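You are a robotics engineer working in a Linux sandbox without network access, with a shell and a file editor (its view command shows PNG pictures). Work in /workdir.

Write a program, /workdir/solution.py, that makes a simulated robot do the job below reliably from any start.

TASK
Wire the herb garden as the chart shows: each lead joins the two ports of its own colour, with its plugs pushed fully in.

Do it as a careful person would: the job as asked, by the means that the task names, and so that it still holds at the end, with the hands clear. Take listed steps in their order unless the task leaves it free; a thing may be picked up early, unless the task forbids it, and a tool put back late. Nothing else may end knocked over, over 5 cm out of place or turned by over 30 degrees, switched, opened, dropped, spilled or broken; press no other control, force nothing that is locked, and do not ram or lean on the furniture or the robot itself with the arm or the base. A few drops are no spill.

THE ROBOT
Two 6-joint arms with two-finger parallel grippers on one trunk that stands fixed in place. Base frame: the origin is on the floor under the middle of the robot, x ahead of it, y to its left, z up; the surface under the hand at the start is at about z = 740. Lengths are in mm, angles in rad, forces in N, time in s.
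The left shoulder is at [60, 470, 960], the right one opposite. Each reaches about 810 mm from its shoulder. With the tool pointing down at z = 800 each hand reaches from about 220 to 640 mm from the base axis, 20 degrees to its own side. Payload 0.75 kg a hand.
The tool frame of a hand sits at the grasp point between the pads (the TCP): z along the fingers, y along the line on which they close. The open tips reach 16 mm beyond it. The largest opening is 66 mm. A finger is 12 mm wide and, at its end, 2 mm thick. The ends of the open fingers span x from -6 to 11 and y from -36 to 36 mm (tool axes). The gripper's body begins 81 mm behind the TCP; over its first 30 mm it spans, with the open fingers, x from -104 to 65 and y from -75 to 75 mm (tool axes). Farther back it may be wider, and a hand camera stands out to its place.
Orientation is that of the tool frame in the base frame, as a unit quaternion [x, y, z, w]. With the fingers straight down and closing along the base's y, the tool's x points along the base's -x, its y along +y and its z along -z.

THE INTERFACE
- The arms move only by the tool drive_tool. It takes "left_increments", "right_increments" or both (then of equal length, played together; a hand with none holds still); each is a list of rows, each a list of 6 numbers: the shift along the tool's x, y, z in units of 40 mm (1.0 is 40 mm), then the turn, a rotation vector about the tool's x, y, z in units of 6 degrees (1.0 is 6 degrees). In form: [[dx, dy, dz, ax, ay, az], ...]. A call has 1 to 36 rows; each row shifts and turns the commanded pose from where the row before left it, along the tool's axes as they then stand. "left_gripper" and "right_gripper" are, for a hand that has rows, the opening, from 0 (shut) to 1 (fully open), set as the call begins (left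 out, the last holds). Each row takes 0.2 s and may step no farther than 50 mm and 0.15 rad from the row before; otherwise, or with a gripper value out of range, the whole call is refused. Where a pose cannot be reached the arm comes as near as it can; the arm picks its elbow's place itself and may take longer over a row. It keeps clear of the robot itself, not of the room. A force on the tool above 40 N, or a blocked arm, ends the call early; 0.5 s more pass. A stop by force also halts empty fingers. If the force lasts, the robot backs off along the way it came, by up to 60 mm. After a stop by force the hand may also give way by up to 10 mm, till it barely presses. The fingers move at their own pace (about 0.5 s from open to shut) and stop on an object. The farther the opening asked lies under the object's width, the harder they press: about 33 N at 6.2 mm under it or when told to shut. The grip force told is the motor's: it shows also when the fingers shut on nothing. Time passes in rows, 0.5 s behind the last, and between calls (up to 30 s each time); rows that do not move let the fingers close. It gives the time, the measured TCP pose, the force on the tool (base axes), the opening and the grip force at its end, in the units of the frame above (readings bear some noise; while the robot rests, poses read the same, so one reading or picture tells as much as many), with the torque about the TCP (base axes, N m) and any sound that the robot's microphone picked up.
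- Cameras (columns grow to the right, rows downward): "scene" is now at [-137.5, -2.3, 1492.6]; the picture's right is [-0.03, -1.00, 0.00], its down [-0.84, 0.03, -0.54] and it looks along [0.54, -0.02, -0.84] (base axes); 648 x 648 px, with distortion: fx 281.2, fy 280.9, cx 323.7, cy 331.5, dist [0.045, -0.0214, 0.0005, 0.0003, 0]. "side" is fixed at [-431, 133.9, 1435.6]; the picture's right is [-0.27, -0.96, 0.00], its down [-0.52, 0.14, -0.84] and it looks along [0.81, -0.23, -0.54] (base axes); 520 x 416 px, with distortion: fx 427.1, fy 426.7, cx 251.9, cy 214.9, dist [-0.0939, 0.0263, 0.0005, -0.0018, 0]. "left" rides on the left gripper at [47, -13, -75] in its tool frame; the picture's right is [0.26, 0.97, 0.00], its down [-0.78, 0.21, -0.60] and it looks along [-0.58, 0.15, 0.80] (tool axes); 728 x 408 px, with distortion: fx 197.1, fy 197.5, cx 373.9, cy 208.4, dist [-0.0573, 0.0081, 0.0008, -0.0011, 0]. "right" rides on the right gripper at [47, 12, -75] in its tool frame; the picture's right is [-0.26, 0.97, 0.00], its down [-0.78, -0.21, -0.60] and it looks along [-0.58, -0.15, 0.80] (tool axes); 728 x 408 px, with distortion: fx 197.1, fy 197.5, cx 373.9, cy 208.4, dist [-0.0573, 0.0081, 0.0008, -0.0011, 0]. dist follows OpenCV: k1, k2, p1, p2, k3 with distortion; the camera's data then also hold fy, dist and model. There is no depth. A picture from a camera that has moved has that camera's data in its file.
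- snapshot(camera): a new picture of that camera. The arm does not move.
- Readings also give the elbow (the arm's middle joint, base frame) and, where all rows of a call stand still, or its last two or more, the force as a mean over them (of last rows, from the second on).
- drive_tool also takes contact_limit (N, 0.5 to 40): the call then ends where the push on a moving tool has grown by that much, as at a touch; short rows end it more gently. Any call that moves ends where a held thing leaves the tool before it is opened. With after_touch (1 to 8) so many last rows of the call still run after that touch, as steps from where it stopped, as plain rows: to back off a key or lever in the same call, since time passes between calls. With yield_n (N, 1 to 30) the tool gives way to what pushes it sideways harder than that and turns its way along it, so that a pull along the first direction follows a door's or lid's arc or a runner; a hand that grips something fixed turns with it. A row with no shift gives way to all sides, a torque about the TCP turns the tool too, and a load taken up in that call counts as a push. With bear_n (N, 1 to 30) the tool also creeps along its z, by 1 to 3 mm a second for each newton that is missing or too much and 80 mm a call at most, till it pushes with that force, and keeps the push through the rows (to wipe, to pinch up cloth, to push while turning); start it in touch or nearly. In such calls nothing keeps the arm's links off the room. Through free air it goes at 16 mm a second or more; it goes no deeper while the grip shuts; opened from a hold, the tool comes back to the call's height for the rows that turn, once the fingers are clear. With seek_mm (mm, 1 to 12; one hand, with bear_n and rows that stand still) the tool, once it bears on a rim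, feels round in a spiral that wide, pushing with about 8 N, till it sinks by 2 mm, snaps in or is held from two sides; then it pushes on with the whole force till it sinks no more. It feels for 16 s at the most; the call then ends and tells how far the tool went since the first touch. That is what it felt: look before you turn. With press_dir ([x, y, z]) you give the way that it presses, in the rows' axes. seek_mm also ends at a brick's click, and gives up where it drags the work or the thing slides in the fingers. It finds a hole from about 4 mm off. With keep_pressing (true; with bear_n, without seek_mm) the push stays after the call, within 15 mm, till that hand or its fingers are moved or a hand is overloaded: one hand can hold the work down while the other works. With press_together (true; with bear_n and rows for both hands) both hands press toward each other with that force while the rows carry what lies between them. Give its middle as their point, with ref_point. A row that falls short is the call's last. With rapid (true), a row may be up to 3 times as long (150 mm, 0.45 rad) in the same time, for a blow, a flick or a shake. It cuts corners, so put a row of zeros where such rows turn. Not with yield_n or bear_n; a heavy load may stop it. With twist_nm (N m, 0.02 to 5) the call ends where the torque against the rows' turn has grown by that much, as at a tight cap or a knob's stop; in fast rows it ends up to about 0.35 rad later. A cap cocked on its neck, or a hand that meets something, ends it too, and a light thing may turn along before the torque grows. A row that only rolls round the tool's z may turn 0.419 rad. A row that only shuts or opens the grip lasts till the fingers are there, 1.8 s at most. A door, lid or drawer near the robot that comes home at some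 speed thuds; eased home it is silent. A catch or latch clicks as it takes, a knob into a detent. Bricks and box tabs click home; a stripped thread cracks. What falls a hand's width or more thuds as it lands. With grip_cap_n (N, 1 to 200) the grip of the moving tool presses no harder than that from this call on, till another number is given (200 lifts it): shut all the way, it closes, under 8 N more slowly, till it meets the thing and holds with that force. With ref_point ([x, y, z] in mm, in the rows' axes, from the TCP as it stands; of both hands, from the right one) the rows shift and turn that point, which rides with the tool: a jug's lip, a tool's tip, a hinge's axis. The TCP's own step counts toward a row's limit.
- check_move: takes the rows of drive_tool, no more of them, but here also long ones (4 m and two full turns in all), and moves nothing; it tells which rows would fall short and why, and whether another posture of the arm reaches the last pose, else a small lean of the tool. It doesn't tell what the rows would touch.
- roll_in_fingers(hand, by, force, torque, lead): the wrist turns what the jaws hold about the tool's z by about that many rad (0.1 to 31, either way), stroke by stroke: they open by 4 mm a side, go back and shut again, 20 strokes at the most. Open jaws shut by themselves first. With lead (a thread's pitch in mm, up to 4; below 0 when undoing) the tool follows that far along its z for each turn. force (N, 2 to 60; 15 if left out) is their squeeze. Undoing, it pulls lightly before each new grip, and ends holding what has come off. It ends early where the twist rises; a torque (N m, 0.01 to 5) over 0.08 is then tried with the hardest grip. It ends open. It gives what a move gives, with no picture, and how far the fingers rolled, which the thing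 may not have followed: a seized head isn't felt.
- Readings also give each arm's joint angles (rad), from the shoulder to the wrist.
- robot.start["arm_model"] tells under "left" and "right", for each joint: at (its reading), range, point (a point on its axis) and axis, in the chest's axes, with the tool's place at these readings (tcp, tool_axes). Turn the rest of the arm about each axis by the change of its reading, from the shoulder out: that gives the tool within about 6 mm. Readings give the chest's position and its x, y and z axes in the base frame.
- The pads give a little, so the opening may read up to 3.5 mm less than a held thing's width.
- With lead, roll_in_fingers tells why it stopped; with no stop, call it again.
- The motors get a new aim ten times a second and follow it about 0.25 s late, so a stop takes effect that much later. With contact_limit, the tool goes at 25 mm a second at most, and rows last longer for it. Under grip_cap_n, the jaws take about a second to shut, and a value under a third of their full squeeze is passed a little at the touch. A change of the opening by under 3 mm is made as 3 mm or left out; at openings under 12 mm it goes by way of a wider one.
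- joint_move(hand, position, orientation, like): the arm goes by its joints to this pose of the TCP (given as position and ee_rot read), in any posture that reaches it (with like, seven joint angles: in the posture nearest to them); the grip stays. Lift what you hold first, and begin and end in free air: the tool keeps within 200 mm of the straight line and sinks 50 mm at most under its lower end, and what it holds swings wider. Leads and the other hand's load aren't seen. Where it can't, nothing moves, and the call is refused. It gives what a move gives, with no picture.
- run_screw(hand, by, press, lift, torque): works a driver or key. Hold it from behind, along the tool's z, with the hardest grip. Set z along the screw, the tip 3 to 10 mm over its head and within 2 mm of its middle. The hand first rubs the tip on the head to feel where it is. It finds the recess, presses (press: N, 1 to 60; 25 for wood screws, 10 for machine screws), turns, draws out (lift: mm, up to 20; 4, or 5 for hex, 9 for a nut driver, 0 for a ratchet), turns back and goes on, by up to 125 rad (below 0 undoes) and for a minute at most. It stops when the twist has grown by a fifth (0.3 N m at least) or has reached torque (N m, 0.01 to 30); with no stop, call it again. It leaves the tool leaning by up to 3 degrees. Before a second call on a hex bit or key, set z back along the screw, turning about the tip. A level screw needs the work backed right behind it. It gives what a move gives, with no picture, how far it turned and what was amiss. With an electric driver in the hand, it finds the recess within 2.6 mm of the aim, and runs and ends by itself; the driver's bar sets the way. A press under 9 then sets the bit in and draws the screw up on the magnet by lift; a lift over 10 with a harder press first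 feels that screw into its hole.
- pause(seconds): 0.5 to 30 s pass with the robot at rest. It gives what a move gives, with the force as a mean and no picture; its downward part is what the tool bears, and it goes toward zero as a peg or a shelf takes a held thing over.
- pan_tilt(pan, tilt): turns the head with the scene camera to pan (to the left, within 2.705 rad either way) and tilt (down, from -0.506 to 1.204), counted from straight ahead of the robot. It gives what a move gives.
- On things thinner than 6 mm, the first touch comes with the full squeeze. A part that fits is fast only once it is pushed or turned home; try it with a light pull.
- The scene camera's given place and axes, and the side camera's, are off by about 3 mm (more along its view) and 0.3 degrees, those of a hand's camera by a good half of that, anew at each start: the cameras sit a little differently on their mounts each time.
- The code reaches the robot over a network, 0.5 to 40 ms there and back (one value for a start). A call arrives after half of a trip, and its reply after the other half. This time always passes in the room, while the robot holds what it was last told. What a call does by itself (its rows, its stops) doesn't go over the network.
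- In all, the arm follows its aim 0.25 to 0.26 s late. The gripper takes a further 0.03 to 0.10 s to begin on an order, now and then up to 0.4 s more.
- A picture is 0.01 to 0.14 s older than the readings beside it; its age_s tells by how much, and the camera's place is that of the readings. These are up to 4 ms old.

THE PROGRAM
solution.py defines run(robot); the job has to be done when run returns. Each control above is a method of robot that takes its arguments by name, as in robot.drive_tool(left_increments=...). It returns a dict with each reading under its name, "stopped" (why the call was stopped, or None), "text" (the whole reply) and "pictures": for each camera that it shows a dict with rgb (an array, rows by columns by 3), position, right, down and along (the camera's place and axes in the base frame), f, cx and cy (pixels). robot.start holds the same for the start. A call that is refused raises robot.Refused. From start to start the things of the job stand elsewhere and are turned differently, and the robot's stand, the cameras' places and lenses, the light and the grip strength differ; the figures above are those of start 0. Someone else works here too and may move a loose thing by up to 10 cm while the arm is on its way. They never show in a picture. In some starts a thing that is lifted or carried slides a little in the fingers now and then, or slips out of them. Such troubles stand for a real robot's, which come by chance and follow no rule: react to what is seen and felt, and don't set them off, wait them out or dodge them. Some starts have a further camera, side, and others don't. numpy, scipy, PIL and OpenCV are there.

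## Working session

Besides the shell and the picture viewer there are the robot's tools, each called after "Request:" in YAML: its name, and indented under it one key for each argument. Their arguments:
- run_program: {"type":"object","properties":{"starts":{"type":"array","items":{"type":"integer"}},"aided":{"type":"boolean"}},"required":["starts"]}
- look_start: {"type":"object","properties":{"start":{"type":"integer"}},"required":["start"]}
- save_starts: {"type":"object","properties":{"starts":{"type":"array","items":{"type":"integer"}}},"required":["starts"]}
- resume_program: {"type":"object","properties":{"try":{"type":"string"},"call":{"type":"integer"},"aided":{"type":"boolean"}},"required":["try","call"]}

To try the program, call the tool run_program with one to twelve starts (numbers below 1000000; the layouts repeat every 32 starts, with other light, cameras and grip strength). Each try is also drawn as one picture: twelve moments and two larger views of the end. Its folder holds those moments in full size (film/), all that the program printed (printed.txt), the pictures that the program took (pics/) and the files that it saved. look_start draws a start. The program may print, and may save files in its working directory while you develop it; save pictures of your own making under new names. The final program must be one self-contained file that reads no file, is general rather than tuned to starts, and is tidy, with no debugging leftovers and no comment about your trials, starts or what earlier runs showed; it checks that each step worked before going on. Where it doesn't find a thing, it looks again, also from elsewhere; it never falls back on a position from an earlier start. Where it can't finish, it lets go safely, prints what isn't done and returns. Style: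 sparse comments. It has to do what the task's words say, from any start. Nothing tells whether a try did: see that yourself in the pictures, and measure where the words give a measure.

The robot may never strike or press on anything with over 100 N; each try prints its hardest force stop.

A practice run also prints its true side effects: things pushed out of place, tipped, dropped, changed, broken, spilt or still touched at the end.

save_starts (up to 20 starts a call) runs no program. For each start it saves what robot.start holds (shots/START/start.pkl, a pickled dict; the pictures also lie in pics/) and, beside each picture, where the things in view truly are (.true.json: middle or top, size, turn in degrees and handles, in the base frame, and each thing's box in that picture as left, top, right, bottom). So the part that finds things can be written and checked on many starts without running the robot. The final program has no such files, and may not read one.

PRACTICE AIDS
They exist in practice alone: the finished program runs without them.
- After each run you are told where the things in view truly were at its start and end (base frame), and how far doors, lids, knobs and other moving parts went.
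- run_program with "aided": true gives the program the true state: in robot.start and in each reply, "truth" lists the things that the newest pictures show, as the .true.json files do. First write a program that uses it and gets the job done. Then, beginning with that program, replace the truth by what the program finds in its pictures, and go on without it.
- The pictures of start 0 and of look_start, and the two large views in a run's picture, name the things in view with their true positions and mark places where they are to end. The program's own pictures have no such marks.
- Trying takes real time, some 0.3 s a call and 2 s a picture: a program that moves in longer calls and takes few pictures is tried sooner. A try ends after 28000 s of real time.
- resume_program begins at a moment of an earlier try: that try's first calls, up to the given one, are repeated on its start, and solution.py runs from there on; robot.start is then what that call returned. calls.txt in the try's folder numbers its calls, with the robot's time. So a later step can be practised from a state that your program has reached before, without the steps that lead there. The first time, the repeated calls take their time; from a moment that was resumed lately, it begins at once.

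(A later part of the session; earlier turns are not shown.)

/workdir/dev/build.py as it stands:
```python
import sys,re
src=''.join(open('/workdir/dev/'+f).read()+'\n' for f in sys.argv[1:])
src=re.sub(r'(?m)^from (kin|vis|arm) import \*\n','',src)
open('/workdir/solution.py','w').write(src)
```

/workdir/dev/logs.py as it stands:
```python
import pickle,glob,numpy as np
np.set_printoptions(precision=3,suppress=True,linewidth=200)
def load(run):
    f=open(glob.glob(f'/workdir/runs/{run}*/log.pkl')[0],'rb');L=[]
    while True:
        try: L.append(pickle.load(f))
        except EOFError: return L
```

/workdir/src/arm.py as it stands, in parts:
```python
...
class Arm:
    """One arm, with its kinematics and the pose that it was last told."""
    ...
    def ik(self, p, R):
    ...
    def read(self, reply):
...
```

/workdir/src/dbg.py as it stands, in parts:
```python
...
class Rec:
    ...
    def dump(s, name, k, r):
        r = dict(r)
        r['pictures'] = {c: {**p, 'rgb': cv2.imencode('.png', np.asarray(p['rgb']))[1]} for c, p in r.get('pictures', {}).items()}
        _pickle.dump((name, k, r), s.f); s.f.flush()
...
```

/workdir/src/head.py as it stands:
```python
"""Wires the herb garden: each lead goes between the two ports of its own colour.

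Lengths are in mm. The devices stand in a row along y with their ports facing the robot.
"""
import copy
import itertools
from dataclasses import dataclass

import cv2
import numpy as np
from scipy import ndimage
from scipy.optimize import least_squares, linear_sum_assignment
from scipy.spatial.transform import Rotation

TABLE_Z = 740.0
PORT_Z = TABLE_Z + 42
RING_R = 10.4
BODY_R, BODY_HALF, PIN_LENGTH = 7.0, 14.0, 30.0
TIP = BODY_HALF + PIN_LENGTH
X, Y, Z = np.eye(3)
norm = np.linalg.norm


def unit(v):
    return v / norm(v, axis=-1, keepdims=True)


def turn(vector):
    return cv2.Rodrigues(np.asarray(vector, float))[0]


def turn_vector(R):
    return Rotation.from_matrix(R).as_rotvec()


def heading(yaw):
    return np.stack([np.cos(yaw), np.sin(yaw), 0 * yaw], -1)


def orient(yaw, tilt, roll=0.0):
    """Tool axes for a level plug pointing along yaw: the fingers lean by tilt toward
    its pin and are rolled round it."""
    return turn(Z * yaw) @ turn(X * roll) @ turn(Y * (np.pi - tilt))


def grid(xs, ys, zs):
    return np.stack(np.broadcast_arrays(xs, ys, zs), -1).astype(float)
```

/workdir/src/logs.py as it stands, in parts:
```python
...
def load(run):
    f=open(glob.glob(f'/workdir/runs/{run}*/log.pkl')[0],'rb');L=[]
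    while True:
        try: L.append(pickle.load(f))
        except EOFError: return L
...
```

```bash
cd /workdir; cat src/plan.py src/dbg.py; cat src/mk; cat src/build.py; cat src/logs.py src/env.py src/n.sh
```

```text
# ---------------------------------------------------------------- planning

TRAVEL_Z = TABLE_Z + 88
CLEAR_OF_FACE = 125.0
MARGIN = 5.0
PAD_X = 5.0


@dataclass(eq=False)
class Port:
    colour: str
    place: np.ndarray
    filled: bool = False


@dataclass(eq=False)
class Plug:
    colour: str
    centre: np.ndarray
    yaw: float


@dataclass
class Grasp:
    arm: Arm
    tilt: float
    roll: float
    along: float = -3.0
    side: float = 0.0
    opening: float = 25.0

    def pose(self, centre, yaw):
        """The hand round a lying plug, with a fingertip on the table."""
        R = orient(yaw, self.tilt, self.roll)
        tips = grid(np.array([[-1], [11]]), np.array([-1, 1]) * (self.opening / 2 + 1), 16)
        depth = ((tips @ R[2]).min() + BODY_R - PAD_X * R[2, 0]) / R[2, 2]
        return centre + self.along * heading(yaw) - R @ [PAD_X, self.side, depth], R

    def up(self, yaw):
        return turn(Z * yaw) @ turn(X * self.roll) @ Z


def hand_hull(opening):
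    """Points on the outside of the fingers, the gripper's body, its cameras and the wrist."""
    points = [(x, side * (opening / 2 + 2 + 33 * min(k, 1)), 16 - 51 * k)
              for k in np.arange(0, 1.6, 0.125) for side in (-1, 1) for x in (-1 - 9 * k, 11 + 4 * k)]
    for box in (((-20, 20), (-75, 75), (-81, -111)), ((30, 65), (-30, 30), (-62, -100)),
                ((-104,), (-25, 25), (-88, -140)), ((-45, 45), (-45, 45), (-220,))):
        points += itertools.product(*box)
    return np.array(points)


def held_pose(tip, pitch, mouth, roll):
    """The hand's pose that puts a held plug's tip at the mouth, pointing along x."""
    R = orient(0, pitch, roll)
    return mouth - R @ tip, R


def nominal_tip(tilt):
    return np.array([PAD_X, 0, 13]) + (TIP + 3) * held_axis(tilt)


class Planner:
    """Chooses hands and postures, with places as the scene camera sees them."""

    def __init__(self, arms, ports):
        self.arms, self.ports = arms, ports
        self.face = ports[0].place[0]
        self.entries = {}

    def clearance(self, p, R, opening):
        P = p + hand_hull(opening) @ R.T
        ahead, height = self.face - P[:, 0], P[:, 2] - TABLE_Z
        gaps = [np.maximum(ahead, height - 65), np.maximum(ahead + 8, height - 165), ahead + 25]
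        for port in self.ports:
            if port.filled:
                d = P - port.place
                gaps.append(norm(d - np.clip(d[:, :1], -40, 0) * X, axis=1) - BODY_R)
        return np.min(gaps)

    def entry(self, arm, port, tilt):
        """Cost and roll of the best posture in which this hand can push a plug into the port."""
        key = arm.name, port, round(tilt, 3)
        if key not in self.entries:
            options = []
            for roll in np.radians([0, 6, -6, 12, -12, 18, -18, 24, -24]):
                p, R = held_pose(nominal_tip(tilt), tilt, port.place, roll)
                strain = max(arm.strain(p + X * d, R) for d in (-30, 10, PIN_LENGTH + 12))
                if np.isfinite(arm.strain(*self.gate(p, R))):
                    options.append((strain + 12 * abs(roll) + 60 * max(abs(roll) - 0.33, 0), roll))
            self.entries[key] = min(options, default=(np.inf, 0))
        return self.entries[key]

    def gate(self, p, R):
        """A pose from which p is reached in a straight line, and in which the hand may swing freely."""
        return np.array([min(p[0], self.face - CLEAR_OF_FACE), p[1], max(p[2], TRAVEL_Z)]), R

    def grasp_cost(self, grasp, centre, yaw):
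        p, R = grasp.pose(centre, yaw)
        strain = grasp.arm.strain(p, R)
        if not np.isfinite(strain):
            return np.inf
        for q in (p + Y * 10 + X * 6, p - Y * 10 + X * 6, self.gate(p + 60 * grasp.up(yaw), R)[0]):
            if not np.isfinite(grasp.arm.strain(q, R)):
                return np.inf
        gap = self.clearance(p, R, grasp.opening)
        return (0.5 * strain + 22 * abs(grasp.roll) + 0.25 * max(MARGIN + 8 - gap, 0)
                + 100 * max(MARGIN - gap, 0))

    def direct(self, plug, ports):
        """The cheapest way from the table straight into one of these ports: cost, grasp, port, roll."""
        best = 60, None, None, None
        for arm, port, tilt in itertools.product(self.arms, ports, np.radians([30, 25, 37])):
            cost, entry_roll = self.entry(arm, port, tilt)
            cost += 20 * abs(tilt - np.radians(30))
            for roll in np.radians([0, 8, -8, 15, -15]) if cost < best[0] else []:
                grasp = Grasp(arm, tilt, roll)
                total = cost + self.grasp_cost(grasp, plug.centre, plug.yaw)
                if total < best[0]:
                    best = total, grasp, port, entry_roll
        return best if best[1] else None

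    def any_grasp(self, plug):
        """The best grasp that will do for moving a plug on the table."""
        best = 2000, None
        for arm, tilt, roll in itertools.product(self.arms, np.radians([15, 0, 30, -15]),
                                                 np.radians([0, 10, -10, 18, -18, 26, -26, 34, -34])):
            grasp = Grasp(arm, tilt, roll, along=0.0, opening=25.0 if abs(roll) < 0.4 else 22.0)
            cost = self.grasp_cost(grasp, plug.centre, plug.yaw) + 25 * abs(tilt * roll) + 3 * abs(tilt - 0.3)
            if cost < best[0]:
                best = cost, grasp
        return best[1]

    def free_spot(self, view, plug, grasp, ports, avoid=()):
        """Where to lay a held plug so that it can be taken well: a Plug, or None."""
        xs = np.arange(self.face - 220, self.face - 99, 8.0)
        ys = np.arange(-620, 480, 10.0)
        centres = grid(xs[:, None], ys, TABLE_Z + BODY_R).reshape(-1, 1, 3)
        yaws = np.radians(np.arange(-135, 136, 22.5))
        a = heading(yaws)
        busy = np.minimum(3 * np.max([view.mask(c, False) * (0.3 if c == plug.colour else 1) for c in TINT], 0), 1)
        cost = 0.0
        for along, side in itertools.product(range(-24, 49, 6), range(-24, 25, 6)):
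            weight = 1.0 if abs(along) < 19 and abs(side) < 19 else 0.3 if abs(side) < 13 else 0.05
            cost = cost + weight * view.at(centres + along * a + side * np.cross(Z, a) - 3 * Z, busy)
        cost = 4 * cost + norm(centres - plug.centre, axis=-1) / 60 + 1.5 * (1 - a @ heading(plug.yaw))
        cost += np.maximum(centres[..., 0] - self.face + 140, 0) / 12
        cost[(centres + TIP * a)[..., 0] < self.face - 245] = np.inf
        for place in avoid:
            cost[norm(centres[:, 0] - place, axis=-1) < 35] += 20
        ends = [p for p in self.ports if p.colour == plug.colour]
        for end in (p for p in ends if p.filled):
            slack = max(norm(plug.centre - end.place), norm(ends[0].place - ends[1].place) + 170)
            cost[norm(centres[:, 0] - end.place, axis=-1) > slack] = np.inf

        def within(arm, tilt, reach):
            wrist = centres - a * 210 * np.sin(tilt) + Z * 210 * np.cos(tilt)
            return norm(wrist - arm.shoulder, axis=-1) < reach

        cost[~within(grasp.arm, grasp.tilt, 590)] = np.inf
        takers = [arm for arm in self.arms
                  if any(np.isfinite(self.entry(arm, p, t)[0]) for p in ports for t in np.radians([30, 37]))]
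        cost += 40 * ~np.any([within(arm, np.radians(33), 575) for arm in takers or self.arms], 0)
        cost += np.min([norm(centres - p.place, axis=-1) for p in ports], 0) / 100
        level = Grasp(grasp.arm, grasp.tilt, 0.0, grasp.along)
        best = np.inf, None
        for k in np.argsort(cost, axis=None)[:250]:
            i, j = np.unravel_index(k, cost.shape)
            if cost[i, j] >= best[0]:
                break
            spot = Plug(plug.colour, centres[i, 0], yaws[j])
            total = cost[i, j] + 0.3 * self.grasp_cost(level, spot.centre, spot.yaw)
            if total < best[0]:
                onward = self.direct(spot, ports)
                total += 0.5 * onward[0] if onward else 50
            if total < best[0]:
                best = total, spot
        note('   spot', best)  #D
        return best[1]
import pickle as _pickle
np.set_printoptions(precision=1, suppress=True, linewidth=200)
_notes = None
def note(*a):
    global _notes
    if _notes is None: _notes = open('notes.txt', 'w')
    print(*[('%.2f' % x if isinstance(x, (float, np.floating)) else x) for x in a], file=_notes, flush=True)
class Rec:
    def __init__(s, robot):
        s.r = robot; s.start = robot.start; s.Refused = robot.Refused; s.f = open('log.pkl', 'wb'); s.n = 0; s.truth = robot.start.get('truth', []); s.dump('start', {}, robot.start)
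    def dump(s, name, k, r):
        r = dict(r)
        r['pictures'] = {c: {**p, 'rgb': cv2.imencode('.png', np.asarray(p['rgb']))[1]} for c, p in r.get('pictures', {}).items()}
        _pickle.dump((name, k, r), s.f); s.f.flush()
    def __getattr__(s, name):
        def f(**k):
            r = getattr(s.r, name)(**k); s.n += 1; s.dump(name, k, r)
            if name == 'snapshot': s.truth = r.get('truth', [])
            return r
        return f
cd /workdir/src; python3 build.py head.py vis.py arm.py plan.py job.py "$@"; python3 -m py_compile ../solution.py
import sys,re
final='--final' in sys.argv
files=[a for a in sys.argv[1:] if not a.startswith('--')]
if not final: files.insert(1,'dbg.py')
src=''.join(open('/workdir/src/'+f).read() for f in files)
if final: src=re.sub(r'(?m)^.*#D\n','',src)
open('/workdir/solution.py','w').write(src)
import pickle,glob,numpy as np,cv2
np.set_printoptions(precision=2,suppress=True,linewidth=200)
def load(run):
    f=open(glob.glob(f'/workdir/runs/{run}*/log.pkl')[0],'rb');L=[]
    while True:
        try: L.append(pickle.load(f))
        except EOFError: return L
def pic(r,c=None):
    P=r['pictures'];p=P[c or next(iter(P))]
    return {**p,'rgb':cv2.imdecode(p['rgb'],1)} if np.ndim(p['rgb'])<3 else p
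import sys
sys.path.insert(0,'/workdir/src')
from logs import *
VERB=[False]
def note(*a):
    if VERB[0]: print(*a)
for _f in ('head.py','vis.py','arm.py','plan.py'):
    try: exec(open('/workdir/src/'+_f).read())
    except FileNotFoundError: pass
#!/bin/bash
# usage: n.sh RUN [grep pattern]
sed -e 's/array//g; s/np.float64//g; s/stopped in row \([0-9]*\) ([a-z]* hand): the force on the tool passed its limit at \([0-9]*\) N.*/FSTOP\1/; s/Plug(colour=//; s/\(\.[0-9][0-9]\)[0-9]*/\1/g; s/[()]//g; s/  */ /g; s/\[ /[/g' /workdir/runs/$1_*/notes.txt | grep -E "${2:-.}" | cut -c1-${W:-170}
```

```bash
cd /workdir; cat src/vis.py
```

```text
# ---------------------------------------------------------------- pictures

# Hue and its spread in degrees, for the rings round the ports.
HUE = {'red': (0, 14), 'orange': (25, 11), 'yellow': (51, 13), 'green': (130, 40), 'blue': (220, 35)}
# Log colour ratios (red/green + i green/blue) of the leads, relative to the wooden top.
TINT = {'red': 0.85 - 0.16j, 'orange': 0.40 + 0.44j, 'yellow': 0.02 + 0.72j,
        'green': -0.66 + 0.25j, 'blue': -0.48 - 0.82j}
WOOD = 0.13 + 0.27j


def tint(rgb):
    logs = np.log(rgb + 10)
    return logs[..., 0] - logs[..., 1] + 1j * (logs[..., 1] - logs[..., 2])


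def chroma(rgb):
    r, g, b = np.moveaxis(rgb, -1, 0)
    return r - (g + b) / 2 + 0.866j * (g - b)


def hue_error(c, colour):
    return np.degrees(np.angle(c * np.exp(-1j * np.radians(HUE[colour][0])))) / HUE[colour][1]


def hue_score(rgb, colour):
    c = chroma(rgb) / (rgb.mean(-1) + 40)
    return (abs(c) * np.exp(-0.5 * hue_error(c, colour) ** 2)).astype(np.float32)


class View:
    """A picture with its camera."""

    def __init__(self, picture, wood=WOOD):
        self.rgb = np.asarray(picture['rgb'], np.float32)
        self.f = np.array([picture['f'], picture.get('fy', picture['f'])], float)
        self.centre = np.array([picture['cx'], picture['cy']], float)
        self.dist = np.array(picture.get('dist', np.zeros(5)), float)
        self.p = np.array(picture['position'], float)
        axes = np.array([picture[k] for k in ('right', 'down', 'along')], float)
        self.R = Rotation.from_matrix(axes.T).as_matrix()
        self.wood = wood

    def in_frame(self, p, R):
        other = copy.copy(self)
        other.p, other.R = R.T @ (self.p - p), R.T @ self.R
        return other

    def project(self, points):
        P = (points - self.p) @ self.R
        depth = np.maximum(P[..., 2], 1e-3)
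        x, y = P[..., 0] / depth, P[..., 1] / depth
        k1, k2, p1, p2, k3 = self.dist
        r2 = x * x + y * y
        gain = 1 + r2 * (k1 + r2 * (k2 + r2 * k3))
        uv = np.stack([x * gain + 2 * p1 * x * y + p2 * (r2 + 2 * x * x),
                       y * gain + p1 * (r2 + 2 * y * y) + 2 * p2 * x * y], -1) * self.f + self.centre
        uv[r2 > 7] = -1e4
        return uv

    def rays(self, uv):
        K = np.array([[self.f[0], 0, self.centre[0]], [0, self.f[1], self.centre[1]], [0, 0, 1]])
        flat = cv2.undistortPointsIter(uv.reshape(-1, 1, 2), K, self.dist, None, None, (3, 40, 1e-7))
        return np.c_[flat.reshape(-1, 2), np.ones(len(uv))] @ self.R.T

    def sample(self, uv, image=None):
        image = self.rgb if image is None else image
        flat = uv.reshape(-1, 2).astype(np.float32)
        sheet = np.resize(flat, (len(flat) // 1024 + 1, 1024, 2))
        out = cv2.remap(image, sheet, None, cv2.INTER_LINEAR).reshape((-1,) + image.shape[2:])
        return out[:len(flat)].reshape(uv.shape[:-1] + image.shape[2:])

    def at(self, points, image=None):
        return self.sample(self.project(points), image)

    def balance(self, face):
        """Measures this camera's colour cast on the table in front of the devices."""
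        rgb = self.at(grid(np.linspace(face - 230, face - 20, 40)[:, None],
                           np.linspace(-600, 500, 220), TABLE_Z))
        z = tint(rgb)
        z = z[(rgb.mean(-1) > 70) & (abs(z - WOOD) < 0.25)]
        if len(z) > 100:
            self.wood = np.median(z.real) + 1j * np.median(z.imag)
        return self.wood

    def mask(self, colour, strict=True):
        """How much each pixel looks like the lead of this colour, from 0 to 1."""
        u = (tint(self.rgb) - self.wood) / TINT[colour]
        spread = 0.33 if colour in ('orange', 'yellow') else 0.5
        low = 0.3 if colour != 'blue' else 0.5 if strict else 0.35
        return (np.clip((u.real - low) / (0.8 - low), 0, 1)
                * np.clip(1.8 - 1.3 * abs(np.angle(u)) / spread, 0, 1)).astype(np.float32)


def find_ports(view):
    """The row of coloured rings in a picture from above, as how sure and a list of (colour, place)."""
    xs, ys, dz = np.arange(380, 680, 2.0), np.arange(-760, 620, 2.0), np.arange(-20, 20.1, 2)
    offset = dz + 1j * dz[:, None]
    ring, outside = abs(abs(offset) - RING_R + 1) < 3, abs(abs(offset) - 18) < 2
    kernels = []
    for direction in 1j ** np.arange(4):
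        sector = abs(np.angle(offset / direction)) <= np.pi / 4
        kernels.append(ring * sector / (ring * sector).sum() - outside * sector / (outside * sector).sum())
    colours, strength = [], []
    for x in xs:
        strip = view.at(grid(x, ys, PORT_Z + dz[:, None]))
        sides = np.array([chroma(cv2.filter2D(strip, -1, k)[len(dz) // 2]) for k in kernels])
        mean = sides.mean(0)
        ground = cv2.filter2D(strip, -1, outside / outside.sum())[len(dz) // 2]
        plain = np.exp(-(abs(tint(ground) - view.wood + WOOD) / 0.24) ** 4)
        colours.append(mean)
        strength.append(plain * np.maximum((sides * np.exp(-1j * np.angle(mean))).real.min(0), 0))
    colours, strength = np.array(colours), np.array(strength)
    names, best = list(HUE) * 2, (0, 0, [])
    for i in range(2, len(xs) - 2):
        band = strength[i - 2:i + 3] * np.array([0.9, 0.97, 1, 0.97, 0.9])[:, None]
        row, peaks = band.max(0), []
        for _ in range(len(names) + 2):
            j = row.argmax()
            peaks.append((i - 2 + band[:, j].argmax(), j))
            row[abs(ys - ys[j]) < 32] = 0
        I, J = np.array(peaks).T
        fits = np.array([np.sqrt(strength[I, J]) * np.exp(-hue_error(colours[I, J], n) ** 2 / 8) for n in names])
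        chosen = linear_sum_assignment(-fits)
        if fits[chosen].sum() > best[0]:
            face = np.median(xs[I[chosen[1]]])
            best = (fits[chosen].sum(), fits[chosen].min() / np.median(fits[chosen]),
                    [(n, np.array([face, y, PORT_Z])) for n, y in zip(names, ys[J[chosen[1]]])])
    note('ports', best[0], best[1])  #D
    return best[1:]


def search_ring(view, guess, colour, reach):
    """Rough place of a ring of this colour near the guess, or None."""
    step = 0.75
    g, k = np.arange(-reach - 20, reach + 20.1, step), np.arange(-18, 18.1, step)
    points = guess + grid(0, g, g[:, None])
    score = np.minimum(hue_score(view.at(points), colour), 0.25)
    radius, best = np.hypot(k, k[:, None]), (0.05, None)
    for scale in (0.8, 0.87, 0.93, 1, 1.07, 1.15, 1.24):
        ring = abs(radius - RING_R * scale) < 1.4 * scale
        rest = (abs(radius - 15 * scale) < 1.5) | (radius < 7 * scale)
        match = cv2.filter2D(score, -1, ring / ring.sum() - rest / rest.sum())
        match[np.hypot(g, g[:, None]) > reach] = 0
        i = np.unravel_index(match.argmax(), match.shape)
        if match[i] > best[0]:
            best = match[i], view.p + (points[i] - view.p) / scale
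    return best[1]


def fit_ring(view, centre, colour, depth=None):
    """Exact middle of a ring that may be partly hidden, or None."""
    angle = np.linspace(0, 2 * np.pi, 72, endpoint=False)
    spokes, r = grid(0, np.cos(angle), np.sin(angle)), np.arange(5.6, 15.3, 0.2)
    for _ in range(3):
        rgb = view.at(centre + spokes[:, None] * r[:, None])
        ground = (rgb[:, :4].mean(1) + rgb[:, -4:].mean(1)) / 2
        paint = rgb[:, abs(r - RING_R) < 0.9].mean(1)
        u = (paint - ground)[:, None]
        share = ((rgb - ground[:, None]) * u).sum(-1) / ((u * u).sum(-1) + 1e-6)
        good = (hue_score(paint, colour) > 0.08) & (abs(np.c_[share[:, :4], share[:, -4:]]).max(1) < 0.3)
        share = np.clip(share - 0.25, 0, 0.5)
        width = share.sum(1) * 0.4
        good &= (width > 2.2) & (width < 5)
        if good.sum() < (36 if depth is None else 20):
            return None
        middle = (share * r).sum(1)[good] / share.sum(1)[good]
        rays = view.rays(view.project(centre + spokes[good] * middle[:, None]))

        def misfit(c):
            on_face = view.p + rays * (c[0] - view.p[0]) / rays[:, :1]
            return np.r_[norm(on_face - c, axis=1) - RING_R, 0 if depth is None else (c[0] - depth) / 8]

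        centre = least_squares(misfit, centre, loss='soft_l1', f_scale=0.15).x
    note('      ring', centre, good.sum())  #D
    return centre


def plug_score(view, mask, centres, axes):
    """How well plugs with these body centres and pin directions explain the mask."""
    c, a = centres[..., None, :], axes[..., None, :]
    across = unit(np.cross(a, view.p - c))

    def mean(along, side):
        t, s = (v.reshape(-1, 1) for v in np.meshgrid(along, side))
        return view.at(c + a * t + across * s, mask).mean(-1)

    body = [-11, -4, 4, 11]
    return (mean(body, [-4.5, 0, 4.5]) - 0.7 * mean(body, [-10.5, 10.5]) + 0.3 * mean([-20, -26, -34], [0])
            - 0.4 * mean([-28, -36], [-7, 7]) - 0.5 * mean([24, 32, 40], [-3, 0, 3]))


def find_lying(view, mask, xs, ys, z):
    """Plugs that lie in this area, as (score, body centre, yaw), best first."""
    places = grid(xs[:, None], ys, z)
    blobs = ndimage.gaussian_filter(view.at(places, mask), 5 / (xs[1] - xs[0]))
    found = []
    while len(found) < 7 and blobs.max() > 0.15:
        c, yaw = places[np.unravel_index(blobs.argmax(), blobs.shape)], 0.0
        blobs[norm(places - c, axis=-1) < 18] = 0
        for span, yaws in ((9, np.arange(24) * np.pi / 12), (3, np.linspace(-0.24, 0.24, 7))):
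            g = np.linspace(-span, span, 7)
            centres = c + grid(g[:, None], g, 0).reshape(-1, 1, 3)
            score = plug_score(view, mask, centres, heading(yaw + yaws))
            i, j = np.unravel_index(score.argmax(), score.shape)
            c, yaw = centres[i, 0], yaw + yaws[j]
        found.append((score.max(), c, yaw))
    kept = []
    for plug in sorted(found, key=lambda f: -f[0]):
        if all(norm(plug[1] - other[1]) > 25 for other in kept):
            kept.append(plug)
    return kept


def outline(eye, c, a, n=16):
    """The silhouette of a plug's body seen from eye, as four runs of points."""
    t = (eye - c) @ a
    out = eye - c - t * a
    e = unit(out)
    f = np.cross(a, e)
    graze = np.arccos(min(BODY_R / norm(out), 0.999))
    u = (np.arange(n) + 0.5) / n
    near, far = graze * (2 * u - 1), -graze - u * (2 * np.pi - 2 * graze)
    runs = [(-graze + 0 * u, 2 * u - 1), (far if t > BODY_HALF else near, 1 + 0 * u),
            (graze + 0 * u, 1 - 2 * u), ((far if t < -BODY_HALF else near)[::-1], -1 + 0 * u)]
    return np.array([c + np.outer(along, a) * BODY_HALF
                     + BODY_R * (np.outer(np.cos(angle), e) + np.outer(np.sin(angle), f))
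                     for angle, along in runs])


def find_edges(view, mask, uv, normals, reach):
    """Where the mask ends along each normal, and how sharply."""
    t = np.arange(-reach - 3, reach + 3.01, 0.25)
    lines = uv[:, None] + normals[:, None] * t[:, None]
    total = np.cumsum(view.sample(lines, mask), 1)
    drop = (2 * total[:, 12:-12] - total[:, :-24] - total[:, 24:]) / 12
    rows, j = np.arange(len(uv)), (drop - 0.02 * abs(t[12:-12])).argmax(1)
    rgb = view.sample(lines)[rows[:, None], j[:, None] + 12 + np.arange(-10, 11)]
    rgb = rgb - rgb[:, -1:]
    share = np.clip((rgb * rgb[:, :1]).sum(-1) / ((rgb[:, :1] ** 2).sum(-1) + 1e-6), 0, 1)
    return uv + normals * (t[j + 12] + (share.sum(1) - 10.5) * 0.25)[:, None], drop[rows, j]


def fit_body(view, mask, shape, spread, visible=None):
    """Fits shape(x) -> (centre, axis) to the body's edges; gives these and the share that fits."""
    x = np.zeros(len(spread))
    for reach in (6, 4, 2, 2):
        c, a = shape(x)
        points = outline(view.p, c, a)
        uv = view.project(points)
        normals = unit(np.gradient(uv, axis=1)[..., ::-1] * [1, -1]).reshape(-1, 2)
        uv = uv.reshape(-1, 2)
        normals *= np.sign(((uv - uv.mean(0)) * normals).sum(1))[:, None]
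        edges, sharp = find_edges(view, mask, uv, normals, reach)
        good = sharp > 0.4
        if visible:
            good &= visible(points.reshape(-1, 3) - c, a)
        if good.sum() < 14:
            return None

        def misfit(v):
            model = view.project(outline(view.p, *shape(v))).reshape(-1, 2)
            return np.r_[((model - edges) * normals).sum(1)[good], v / spread]

        fit = least_squares(misfit, x, loss='soft_l1', f_scale=0.3)
        x = fit.x
    return *shape(x), (abs(fit.fun[:good.sum()]) < 0.7).sum() / len(good)


def fit_lying(view, mask, centre, yaw):
    def shape(x):
        return centre + x[:3], unit(heading(yaw + x[3] / 30) + Z * x[4] / 30)

    return fit_body(view, mask, shape, np.array([99, 99, 20, 99, 6]))


def held_axis(pitch):
    return np.stack([-np.cos(pitch), 0 * pitch, np.sin(pitch)], -1)


def fit_held(view, mask, centre, pitch):
    """The plug between the fingers, in tool axes: body centre, pin direction, share that fits."""
    g = np.arange(-12, 12.1, 1.5)
    centres = centre + grid(g[:, None, None], np.arange(-3, 3.1, 1.5)[:, None], g).reshape(-1, 1, 3)
    pitches = pitch + np.radians(np.arange(-24, 25, 6))
    score = plug_score(view, mask, centres, held_axis(pitches))
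    score -= 0.008 * norm(centres - centre, axis=-1) + 0.3 * abs(pitches - pitch)
    i, j = np.unravel_index(score.argmax(), score.shape)

    def shape(x):
        return centres[i, 0] + x[:3], held_axis(pitches[j] + x[3] / 30)

    def visible(points, a):
        along, side = points @ a, points[:, 1] * np.sign(view.p[1])
        return ~((side > 2) & (along > -8)) & ~((along < -13) & (abs(side) < 4.5))

    return fit_body(view, mask, shape, np.full(4, 20.0), visible)
```

```bash
cd /workdir; ls runs; ls runs/013*/ | head -20; wc -l runs/013*/notes.txt; W=190 src/n.sh 013 '^PLUG|^MOVE|aim|entered|RESULT|FAIL|press|depth|mouth|final' | head -150
```

```text
003_start0
004_start0
005_start0
006_start0
007_start0
008_start0
009_start0
010_start0
011_start0
012_start0
013_start0
calls.txt
film
film.png
log.pkl
notes.txt
pics
printed.txt
solution.py
2055 runs/013_start0/notes.txt
PLUG 'yellow', centre=[414., -51., 747.], yaw=0.86 right [30. -8. 12.] [448. 66. 782.] 7.32
 mouth [456.6 61.9 776.6] [8.6 -4.1 -5.4]
 aim [-8. -0.5 2.8]
 entered [-0. -0.4 0.5] [9.3 0.2 0.1] [-12.8 -22. 3.5]
 press 14 0 [421.6 62.2 793. ] [3.5 9.4 1. ] None FSTOP5
 depth 9.71 False
 press 18 3 [423.3 62.7 793.1] [7.6 16.9 3.5] None FSTOP4
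 depth 10.84 False
 press 20 0 [423.6 62.9 793.2] [7.4 18.4 4.4] None FSTOP4
 depth 10.69 False
 press 22 4 [426.4 62.3 792.7] [10. 17.9 4.7] None FSTOP4
 depth 11.55 False
 press 26 0 [426.9 62.4 793. ] [12. 21. 3.8] None FSTOP3
 depth 12.01 False
 press 26 5 [432. 61.9 792.6] [13. 21.3 4.9] None FSTOP4
 depth 15.97 False
 RESULT yellow False
 final [[439.0, 65.0, 782.0], 91.0, 90]
MOVE 'yellow', centre=[441., 67., 747.], yaw=2.79 right [-15. -34.]
 FAIL yellow unseen
MOVE 'yellow', centre=[442., 67., 747.], yaw=2.71 right [-15. -34.]
 FAIL yellow unseen
PLUG 'red', centre=[379., -355., 747.], yaw=4.71 right [30. 8. 0.] [448. -106. 782.] 3.07
 mouth [457.1 -111.6 777.7] [9.1 -5.6 -4.3]
 aim [-13. -3.4 -10. ]
 aim [-12.4 -2.5 -7.7]
 aim [-11.5 -3.1 -8. ]
 entered [-0. -1. -2.9] [0.1 -0.5 -10.9] [-17.1 -14.1 5.5]
 aim [-13.4 -2.4 -7.1]
 aim [-12.2 -2.5 -6.3]
 aim [-13.7 -2.3 -5.9]
 entered [-0. -1.7 -2.4] [-0.3 -1.4 -11.6] [-17.8 -14.3 5.8]
 aim [-10.8 -0.6 -5.6]
 aim [-12.9 -1. -6. ]
 aim [-12.6 -2.7 -6.5]
 entered [-0. -1.3 -3.7] [-0.2 -1.3 -8.5] [-17.6 -13.1 7. ]
 aim [-12.6 0.1 -4.1]
 aim [-10.8 0.1 -3.2]
 entered [-0. -3. -7.9] [0.5 0.2 -6.9] [-17.5 -15.4 4.7]
 aim [-15.6 -3.1 -12. ]
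 aim [-12.6 -2.4 -9.2]
 aim [-12.9 -4. -9.6]
 entered [-0. -1.9 -3.4] [0.6 1.3 -9.9] [-16.3 -12.7 5.5]
 aim [-13.7 -3.4 -7.7]
 aim [-14.1 -4.2 -7.8]
 aim [-14.4 -2.8 -7.1]
 entered [-0. -0.7 -4.3] [0.4 -2.8 -9.5] [-15.4 -13.8 5.3]
 FAIL red no entry
PLUG 'red', centre=[294., -337., 747.], yaw=4.81 right [30. 0. 0.] [448. -106. 782.] 0.00
 mouth [456.7 -111.7 777.5] [8.7 -5.7 -4.5]
 aim [-12.3 -2.1 -9.9]
 aim [-11.9 -4.4 -10.6]
 aim [-12.1 -3. -9.5]
 entered [-0. -4. -6.5] [0.4 -2.8 -12.2] [-18.2 -15.8 5.4]
 aim [-12.9 -2.5 -7.3]
 aim [-12.6 -0.7 -5.4]
 aim [-10.5 -1.7 -4.7]
 entered [-0. -1.9 -1.9] [-0.1 -1.3 -13.1] [-13.4 -7. 6.3]
 aim [-12. -3.3 -9.3]
 aim [-13.5 -2.3 -8.8]
 aim [-13.1 -1.3 -7.7]
 entered [-0. -2.9 -7.2] [0. -1.7 -10.3] [-17.3 -15.2 4.9]
 aim [-10.6 -0.7 -4.1]
 aim [-11.9 -0.6 -3.8]
 entered [-0. -4.2 -10.5] [-0.2 -1. -9.5] [-19.9 -17.2 4.1]
 aim [-13.4 -3.3 -12. ]
 aim [-12. -1.5 -9.9]
 aim [-13. -1.1 -10.3]
 entered [-0. -1.6 -4.9] [0.3 0.5 -12.8] [-15.8 -11.3 4.8]
 aim [-13. -3.3 -11.8]
 aim [-12.7 -2.3 -10.9]
 aim [-12.6 -1. -10.2]
 entered [-0. -2.4 -9.4] [3.9 -0.1 -0.7] [-6.5 -2.8 -7.8]
 FAIL red no entry
PLUG 'red', centre=[299., -374., 747.], yaw=5.15 right [30. 0. 0.] [448. -106. 782.] 0.00
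 mouth [456.8 -111.6 777.6] [8.8 -5.6 -4.4]
 aim [-10.9 -1.2 -3.8]
 entered [-0. -2.6 -3.5] [0. 0.2 -5.7] [-20.1 -15.9 5.9]
 aim [-10.3 -2. -0.6]
 entered [-0. -1.9 -2. ] [2.2 1.1 -2.4] [-18.4 -15.8 8.6]
 aim [-11.4 -3.6 -0.9]
 entered [-0. -3. -3.8] [6.9 0.2 -0.4] [-9.6 -10.6 1.7]
 press 14 0 [431.3 -108.5 794. ] [-19.6 -12.9 5.3] None None
 depth 15.68 False
 press 18 3 [439. -108.3 792.9] [2.4 4.8 3.9] snap FSTOP6
 depth 24.33 True
 press 20 0 [439.4 -108.1 792.8] [5.2 8.1 3.3] None FSTOP5
 depth 23.70 True
 press 22 4 [440.7 -108.3 792.5] [6.3 8. 4.6] None FSTOP5
 depth 22.47 True
 press 26 0 [441.1 -108. 792.6] [5.8 9.1 5.3] None FSTOP5
 depth 22.77 True
 press 26 5 [442.9 -108.4 791.8] [8.7 10.6 4.9] None FSTOP5
 depth 23.28 True
 RESULT red True
 final [[451.0, -108.0, 782.0], -91.0, 91]
MOVE 'red', centre=[378., 190., 747.], yaw=2.35 left [-15. 10.]
PLUG 'red', centre=[305., 200., 747.], yaw=2.61 left [30. -8. 0.] [448. 198. 782.] 3.07
 mouth [457.8 190.5 781.5] [9.8 -7.5 -0.5]
 aim [-14.9 1.8 -7. ]
 aim [-13.2 2.1 -6. ]
 aim [-12. 1.9 -4.9]
 entered [-0. 2. -2.5] [-0.2 0.3 -10.8] [-20.4 12.1 8.2]
 aim [-12.4 2.6 -4.1]
 aim [-12.3 1.9 -3.2]
 entered [-0. 2.6 -8.3] [-0.8 2. -5.2] [-23.2 11.3 6.9]
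 aim [-12.7 2.4 -4.8]
 aim [-11.8 0.3 -3.7]
 entered [-0. 3.7 -5.3] [0.1 2.8 -8.5] [-19.4 12.6 6.4]
 aim [-14. 3.1 -8.4]
 aim [-14.5 2.1 -8.4]
 aim [-14.2 4. -8.6]
 entered [-0. -0.4 -0.8] [-0.4 1. -15.3] [-21.1 12.9 7.8]
 aim [-13.7 4.5 -10. ]
 aim [-12.2 2.1 -8. ]
 aim [-11. 2.1 -7.5]
 entered [-0. 1.6 -7.4] [4.5 1.5 -0. ] [-5. 1.5 -10. ]
 aim [-12.9 2.2 -5. ]
 aim [-12.7 1.5 -4.3]
 aim [-12.1 1.1 -4. ]
 entered [-0. 3.3 -10.3] [0.1 -1.5 -4.3] [-16.3 9.9 -1.2]
 FAIL red no entry
PLUG 'blue', centre=[369., -445., 747.], yaw=5.05 right [30. 0. -12.] [448. -426. 782.] 3.67
 mouth [458.5 -434.4 779.2] [10.5 -8.4 -2.8]
 FAIL blue turned
PLUG 'blue', centre=[369., -446., 747.], yaw=1.71 right [30. -8. -12.] [448. -426. 782.] 6.74
 mouth [458.4 -434.7 779.1] [10.4 -8.7 -2.9]
 FAIL blue turned
PLUG 'blue', centre=[368., -445., 747.], yaw=-1.36 right [30. 0. -12.] [448. -426. 782.] 3.67
 mouth [458. -434.4 779. ] [10. -8.4 -3. ]
 aim [-11.7 0.4 0.8]
 entered [-0. -1.7 0.1] [0. -3.7 -7.9] [-28.7 -3.1 8.8]
 aim [-11.1 3.6 6. ]
 aim [-8. 0.3 1.2]
 entered [-0. -1.9 0.1] [9. 0.5 -0.6] [-17.8 -3.5 8.8]
 press 14 0 [432.3 -428.6 792.1] [-25.8 -2.5 9. ] None None
 depth 16.66 False
 press 18 3 [447.4 -429.1 791.1] [0.1 3.2 4.8] snap FSTOP13
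 depth 24.53 True
 press 20 0 [446.9 -429.1 791.1] [0.3 2.4 7.5] None FSTOP4
 depth 24.19 True
 press 22 4 [444.9 -429. 790.8] [2.6 2.8 8.9] None FSTOP4
 depth 24.48 True
 press 26 0 [444.5 -429. 791.4] [1.8 2.5 6.8] None FSTOP4
 depth 23.98 True
 press 26 5 [442.1 -428.9 791.3] [3.6 2.2 8.7] None FSTOP4
 depth 23.09 True
 RESULT blue True
 final [[446.0, -430.0, 782.0], -97.0, 91]
PLUG 'green', centre=[336., 89., 747.], yaw=1.65 right [30. 0. 0.] [448. -234. 782.] 0.00
```

```bash
cd /workdir/src; cat > a1.py <<'E'
from env import *
import pickle
L=load('013')
class Rb: start=L[0][2]
arms={n:Arm(Rb,n) for n in ('left','right')}
out=[]
for i,(name,k,r) in enumerate(L[1:],1):
    for n,a in arms.items():
        q0=a.q.copy()
        rows=k.get(n+'_increments')
        if name=='drive_tool' and rows is not None:
            p,R=a.aim
            for row in rows:
                row=np.array(row); p=p+R@row[:3]*40; R=R@turn(np.radians(row[3:]*6))
            a.aim=p,R
            a.read(r)
            if r['stopped'] or 'out of reach' in r['text'] or 'bear_n' in k: a.aim=a.p,a.R
            out.append(dict(i=i,n=n,q0=q0,q=a.q.copy(),qc=a.ik(*a.aim),p=a.p,pc=a.aim[0],R=a.R,Rc=a.aim[1],f=a.force,op=a.opening,stop=bool(r['stopped']),rows=len(rows),t=r['time'],bear='bear_n' in k, joints=a.joints))
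        elif name=='joint_move' and k['hand']==n:
            a.aim=np.array(k['position']),Rotation.from_quat(k['orientation']).as_matrix(); a.read(r)
            out.append(dict(i=i,n=n,q0=q0,q=a.q.copy(),qc=a.ik(*a.aim),p=a.p,pc=a.aim[0],R=a.R,Rc=a.aim[1],f=a.force,op=a.opening,stop=False,rows=0,t=r['time'],bear=False, joints=a.joints))
pickle.dump(out,open('/workdir/dev/cq13.pkl','wb'))
E
python3 a1.py; grep -n 'mouth \[457.1' ../runs/013*/notes.txt; sed -n '/mouth \[457.1/,+40p' ../runs/013*/notes.txt | grep pic | head -12
```

```text
(no output)
```

```bash
cd /workdir/src; grep -n 'mouth' ../runs/013*/notes.txt | head -3; awk '/mouth/{c++} c==2' ../runs/013*/notes.txt | sed 's/array//g;s/np.float64//g' | cut -c1-200| head -50
```

```text
17:   mouth [456.6  61.9 776.6] [ 8.6 -4.1 -5.4]
104:   mouth [ 457.1 -111.6  777.7] [ 9.1 -5.6 -4.3]
206:   mouth [ 456.7 -111.7  777.5] [ 8.7 -5.7 -4.5]
   mouth [ 457.1 -111.6  777.7] [ 9.1 -5.6 -4.3]
      pic 92 right
      lying 1.30 [ 386.  -354.5  747. ] 265.42 (([ 385.7, -361.5,  741.4]), ([-0.1, -1. ,  0.1]), (0.859375))
      pic 94 right
      lying 1.30 [ 385.2 -361.   741.4] 265.42 (([ 385.2, -360.4,  742.4]), ([-0.1, -1. ,  0. ]), (0.875))
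      pic 96 right
      lying 1.25 [ 385.2 -366.4  742.4] 265.42 (([ 385.3, -360.2,  742.4]), ([-0.1, -1. ,  0. ]), (0.859375))
      fingers blocked 0.00 at 0 12.50 12.50 covered 0.00
      touch [-4.1 -2.9 -3. ] [2.5 5.2 3.3]
      touch [-3.1 -3.5 -3.2] [5.1 4.5 3.8]
      shut 12.80 [ 5.6 -2.9 18.2]
      pic 110 right
      held (([ 4.7, -3.4, 17.3]), (29.9), (0.44)) 12.50 [([321.0, -367.0, 810.0], -5.0, 90)]
      pic 115 right
      held (([ 5.1, -2.8, 17.2]), (30.3), (0.41)) 12.50 [([408.0, -111.0, 774.0], 86.0, 89)]
      ring [ 456.4 -111.7  777.9] 40
      aim [-13.   -3.4 -10. ]
      pic 117 right
      held (([ 5.1, -3.2, 17.1]), (29.7), (0.39)) 12.50 [([409.0, -110.0, 775.0], 89.0, 90)]
      ring [ 456.6 -111.8  777.8] 42
      aim [-12.4  -2.5  -7.7]
      pic 119 right
      held (([ 5.3, -3.2, 17.1]), (29.7), (0.45)) 12.50 [([409.0, -111.0, 775.0], 87.0, 90)]
      ring [ 456.4 -111.8  777.8] 40
      aim [-11.5  -3.1  -8. ]
      entered [-0.  -1.  -2.9] [  0.1  -0.5 -10.9] [-17.1 -14.1   5.5]
      pic 124 right
      held (([ 4.7, -3.1, 17.4]), (29.6), (0.42)) 12.50 [([408.0, -110.0, 776.0], 87.0, 90)]
      ring [ 456.8 -111.9  777.6] 41
      aim [-13.4  -2.4  -7.1]
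      pic 126 right
      held (([ 4.9, -3. , 17.7]), (29.6), (0.38)) 12.50 [([409.0, -110.0, 776.0], 88.0, 90)]
      ring [ 456.9 -111.9  777.6] 37
      aim [-12.2  -2.5  -6.3]
      pic 128 right
      held (([ 4.8, -3.1, 17.6]), (29.9), (0.42)) 12.50 [([408.0, -110.0, 777.0], 88.0, 90)]
      ring [ 457.4 -111.8  777.3] 39
      aim [-13.7  -2.3  -5.9]
      entered [-0.  -1.7 -2.4] [ -0.3  -1.4 -11.6] [-17.8 -14.3   5.8]
      pic 133 right
      held (([ 5.1, -2.9, 17.4]), (29.5), (0.45)) 12.50 [([410.0, -109.0, 777.0], 89.0, 90)]
      ring [ 456.9 -111.6  777.6] 38
      aim [-10.8  -0.6  -5.6]
      pic 135 right
      held (([ 5.1, -3.2, 17.3]), (29.6), (0.44)) 12.50 [([408.0, -109.0, 776.0], 90.0, 90)]
      ring [ 457.3 -112.   777.5] 39
      aim [-12.9  -1.   -6. ]
      pic 137 right
      held (([ 5. , -2.9, 17.6]), (29.7), (0.41)) 12.50 [([409.0, -110.0, 776.0], 88.0, 90)]
      ring [ 457.3 -111.7  777.2] 38
```

```bash
cd /workdir/src; cat > a2.py <<'E'
import pickle,numpy as np,sys
np.set_printoptions(precision=0,suppress=True,linewidth=200,sign='+')
O=pickle.load(open('/workdir/dev/cq13.pkl','rb'))
a,b=int(sys.argv[1]),int(sys.argv[2])
def f(v,w=4,p=0): return ' '.join(f'{x:{w}.{p}f}' for x in v)
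for o in O:
    if a<=o['i']<=b:
        print(f"{o['i']:4d} {o['n'][0]} r{o['rows']:2d} dq[{f((o['q']-o['q0'])*1e3)}] c-q[{f((o['qc']-o['q'])*1e3,3)}] pc-p[{f(o['pc']-o['p'],5,1)}] f[{f(o['f'],3)}] {'S' if o['stop'] else ''}")
E
python3 a2.py 84 142; python3 - <<'E'
import pickle,numpy as np
np.set_printoptions(precision=2,suppress=True)
O=pickle.load(open('/workdir/dev/cq13.pkl','rb'))
for o in O:
    if o['i'] in (114,116,88,90): print(o['q'],o['joints'],o['p'])
E
```

```text
  84 r r22 dq[1200  728  -97 -732 -905 1743] c-q[  5  -1 -11 -12  -7  14] pc-p[  1.3   6.8   3.9] f[ -3 -10   4] 
  85 r r 4 dq[ -99   98  -88  -16  -53  -68] c-q[ -4  -3 -10 -10 -10   5] pc-p[  4.5   4.4   4.6] f[ -7  -9   4] 
  87 r r 4 dq[ -58   42  -33  -15  -39  -36] c-q[ -3  -3 -10  -4  -5   2] pc-p[  4.0   3.9   4.6] f[ -8 -10   4] 
  89 r r 4 dq[ 147 -152  145   31   82   96] c-q[  4 -41   1   5   7  -1] pc-p[  0.2   3.8  16.9] f[  6  11  -8] 
  90 r r14 dq[-347 -133  222  225  346 1052] c-q[ -7 -33   4  -1   3   7] pc-p[  2.7  -0.5   9.0] f[  6   6  -8] 
  91 r r 4 dq[ -87   77 -126  -27   14  -82] c-q[ -5   1 -14  -3   9  -5] pc-p[  4.2   0.5   2.7] f[ -9  -7   2] 
  93 r r 5 dq[ -90  106   -9  -36  -83   53] c-q[ -4   1  -7  -4  -5   4] pc-p[  3.8   0.7   0.6] f[ -6  -3   4] 
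  95 r r 2 dq[  -1   56   -7  -17  -38   31] c-q[ -6   1 -12  -2  -3   2] pc-p[  5.2   1.2   1.0] f[ -8  -5   6] 
  97 r r 2 dq[  -3   16   -5   -3  -11    7] c-q[ -3  -1 -10  -5  -3   1] pc-p[  5.0   1.6   1.6] f[ -8  -4   6] 
  98 r r 2 dq[  -2    7   -3   -3   -5    1] c-q[ -3  13 -13  -9 -11  10] pc-p[  5.1   1.7  -3.2] f[-15  -7  20] 
  99 r r 2 dq[  -0   -0    1   -2   -2    0] c-q[ -3  21 -16 -10 -14  13] pc-p[  5.2   1.9  -5.6] f[-18  -8  24] 
 100 r r 3 dq[  -0    1   -3    1    3   -2] c-q[ -3  27 -15 -14 -21  19] pc-p[  5.2   1.9  -8.1] f[-22  -9  31] 
 101 r r 1 dq[   1    1   -1    2    4   -3] c-q[ -1 -19   1  -2  -8   3] pc-p[  3.9   2.5   5.6] f[  2   5   3] 
 102 r r 2 dq[   2   -1    1    2   -3   -1] c-q[ -3 -18  -0  -3  -5   4] pc-p[  4.4   1.6   5.9] f[  2   2  -0] 
 103 r r 1 dq[   5   -0    5  -15   -3   22] c-q[  0  11   9  -1 -19   6] pc-p[ -3.0  -0.5  -6.2] f[  3   5  20] 
 104 r r 2 dq[  -0   -1    1   -1   -3    1] c-q[ -7  19   7   1 -22   9] pc-p[ -2.6  -2.8  -8.8] f[ -2   4  28] 
 105 r r 3 dq[  -0    0   -0    0    0   -0] c-q[ -7  26   7  -0 -27  13] pc-p[ -3.2  -2.9 -11.4] f[ -5   2  30] 
 106 r r 1 dq[   1    0   -0    0    1   -4] c-q[ -1 -18   0  -0  -5   4] pc-p[  3.5   2.5   5.5] f[  5   4   4] 
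 107 r r 2 dq[  -0   -2    3    4   -2   -3] c-q[ -1 -16  -2  -5  -3   7] pc-p[  4.5   2.4   5.6] f[  4   5   3] 
 108 r r 5 dq[  10 -111   32   45   65  -48] c-q[  1 -34  -1   1  10  -5] pc-p[  3.5   2.5  12.0] f[ 11   7  -9] 
 109 r r 3 dq[  92 -162  151   48   40   45] c-q[  1 -36   4   5   8  -1] pc-p[  0.8   1.5   9.9] f[  9   6  -8] 
 111 r r 1 dq[   1   -4   -0   13    8  -12] c-q[ -0 -33  -8  -5   2   2] pc-p[  6.1   4.2  10.4] f[ -0   0 -10] 
 112 r r15 dq[ 428  156 -273 -245 -329 -1029] c-q[  2   1 -17  -4  -4 -11] pc-p[  2.3   7.0   4.0] f[ -5 -10   4] 
 113 r r 5 dq[-125  141 -120  -22  -70  -91] c-q[ -5  -1  -9 -14 -15   9] pc-p[  5.0   4.5   3.6] f[ -7 -10   5] 
 114 r r 6 dq[ -39   23  -41   24  -14  -57] c-q[ -1  -2 -13 -10  -3  10] pc-p[  4.3   4.5   4.9] f[ -7  -8   5] 
 116 r r 3 dq[   5    2   -4  -15    7   12] c-q[  2 -43  -5  -3  -4   3] pc-p[  4.6   8.8  22.8] f[  4   4  -6] 
 118 r r 3 dq[  -5   -1    0    8   -5   -8] c-q[ -1 -40  -6 -11  -5  12] pc-p[  6.3   7.9  21.7] f[ -1  -1  -5] 
 120 r r 6 dq[  -8   -1  -15   -4    3  -19] c-q[ -5 -31  -8  -7  -7   6] pc-p[  7.1   6.3  18.1] f[ -4  -5  -4] 
 121 r r12 dq[ -16   27  -32   43    1  -39] c-q[-17  -3 -19 -12  -4  -7] pc-p[ 11.9   1.2   7.7] f[-17 -14   6] 
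 122 r r 4 dq[  40  -29   64  -52   -2   86] c-q[  2 -45   3  -6  -6   3] pc-p[  3.3   7.1  21.1] f[  8  12  -8] 
 123 r r 4 dq[ -14   -2  -12   16   -3  -24] c-q[ -4 -35 -12  -6  -2   3] pc-p[  7.9   7.6  20.9] f[ -3  -2  -5] 
 125 r r 2 dq[  -1   -1    0   -6   -0    2] c-q[ -3 -34 -11  -9   2   9] pc-p[  7.5   6.5  20.1] f[ -1  -2  -6] 
 127 r r 2 dq[   4    0   -1   -3    5    9] c-q[  1 -35 -10  -6  -3  -1] pc-p[  5.5   8.8  20.3] f[ -0  -3  -6] 
 129 r r 6 dq[ -15    0  -17   15   -1  -31] c-q[ -4 -35 -11  -5  -3   3] pc-p[  7.4   7.1  20.8] f[ -1  -0  -5] 
 130 r r12 dq[ -16   32  -36   38    6  -50] c-q[-15  -3 -19 -19  -2   1] pc-p[ 12.1   1.2   7.9] f[-18 -14   6] 
 131 r r 4 dq[  39  -28   62  -51   -4   84] c-q[  4 -46   7 -15  -9  13] pc-p[  2.9   7.2  21.2] f[  8  12  -8] 
 132 r r 4 dq[ -14   -2  -15    1   -7  -21] c-q[ -3 -37  -5  -9  -2   9] pc-p[  6.2   6.2  20.0] f[ -3  -3  -6] 
 134 r r 2 dq[   4   -1    6   -8   -1   15] c-q[  2 -36   1  -1   4   0] pc-p[  2.4   4.3  17.2] f[  7   8  -5] 
 136 r r 2 dq[  -3    0   -3   13    6   -9] c-q[ -4 -35  -9  -6  -2   2] pc-p[  7.2   6.5  20.1] f[ -2  -4  -5] 
 138 r r 7 dq[ -10   -1  -17    3    6  -26] c-q[ -5 -32  -7  -6  -4   3] pc-p[  7.0   5.4  18.5] f[ -2  -2  -5] 
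 139 r r12 dq[ -17   24  -31   43    2  -44] c-q[-16  -3 -21 -15  -2  -6] pc-p[ 12.2   1.5   8.0] f[-18 -13   7] 
 140 r r 4 dq[  40  -27   64  -58   -5   89] c-q[  2 -46   2  -4  -6   2] pc-p[  3.0   7.6  21.7] f[  8  13  -8] 
 141 r r 4 dq[ -10   -2  -15    4  -10  -10] c-q[ -7 -31 -10   2  -1  -6] pc-p[  7.3   5.2  17.9] f[ -2  -4  -4] 
[ 0.79  0.3   2.14 -0.52  1.07  2.73] [0.791, 0.302, 0.0, 2.142, -0.517, 1.07, 2.73] [ 321.  -329.1  827.6]
[ 0.98  0.6   1.75 -0.75  0.64  1.56] [0.986, 0.606, 0.0, 1.747, -0.747, 0.646, 1.555] [ 395.6 -112.1  786.6]
[ 0.99  0.61  1.75 -0.76  0.65  1.57] [0.988, 0.606, 0.0, 1.745, -0.763, 0.648, 1.567] [ 396.2 -110.9  787.6]
```

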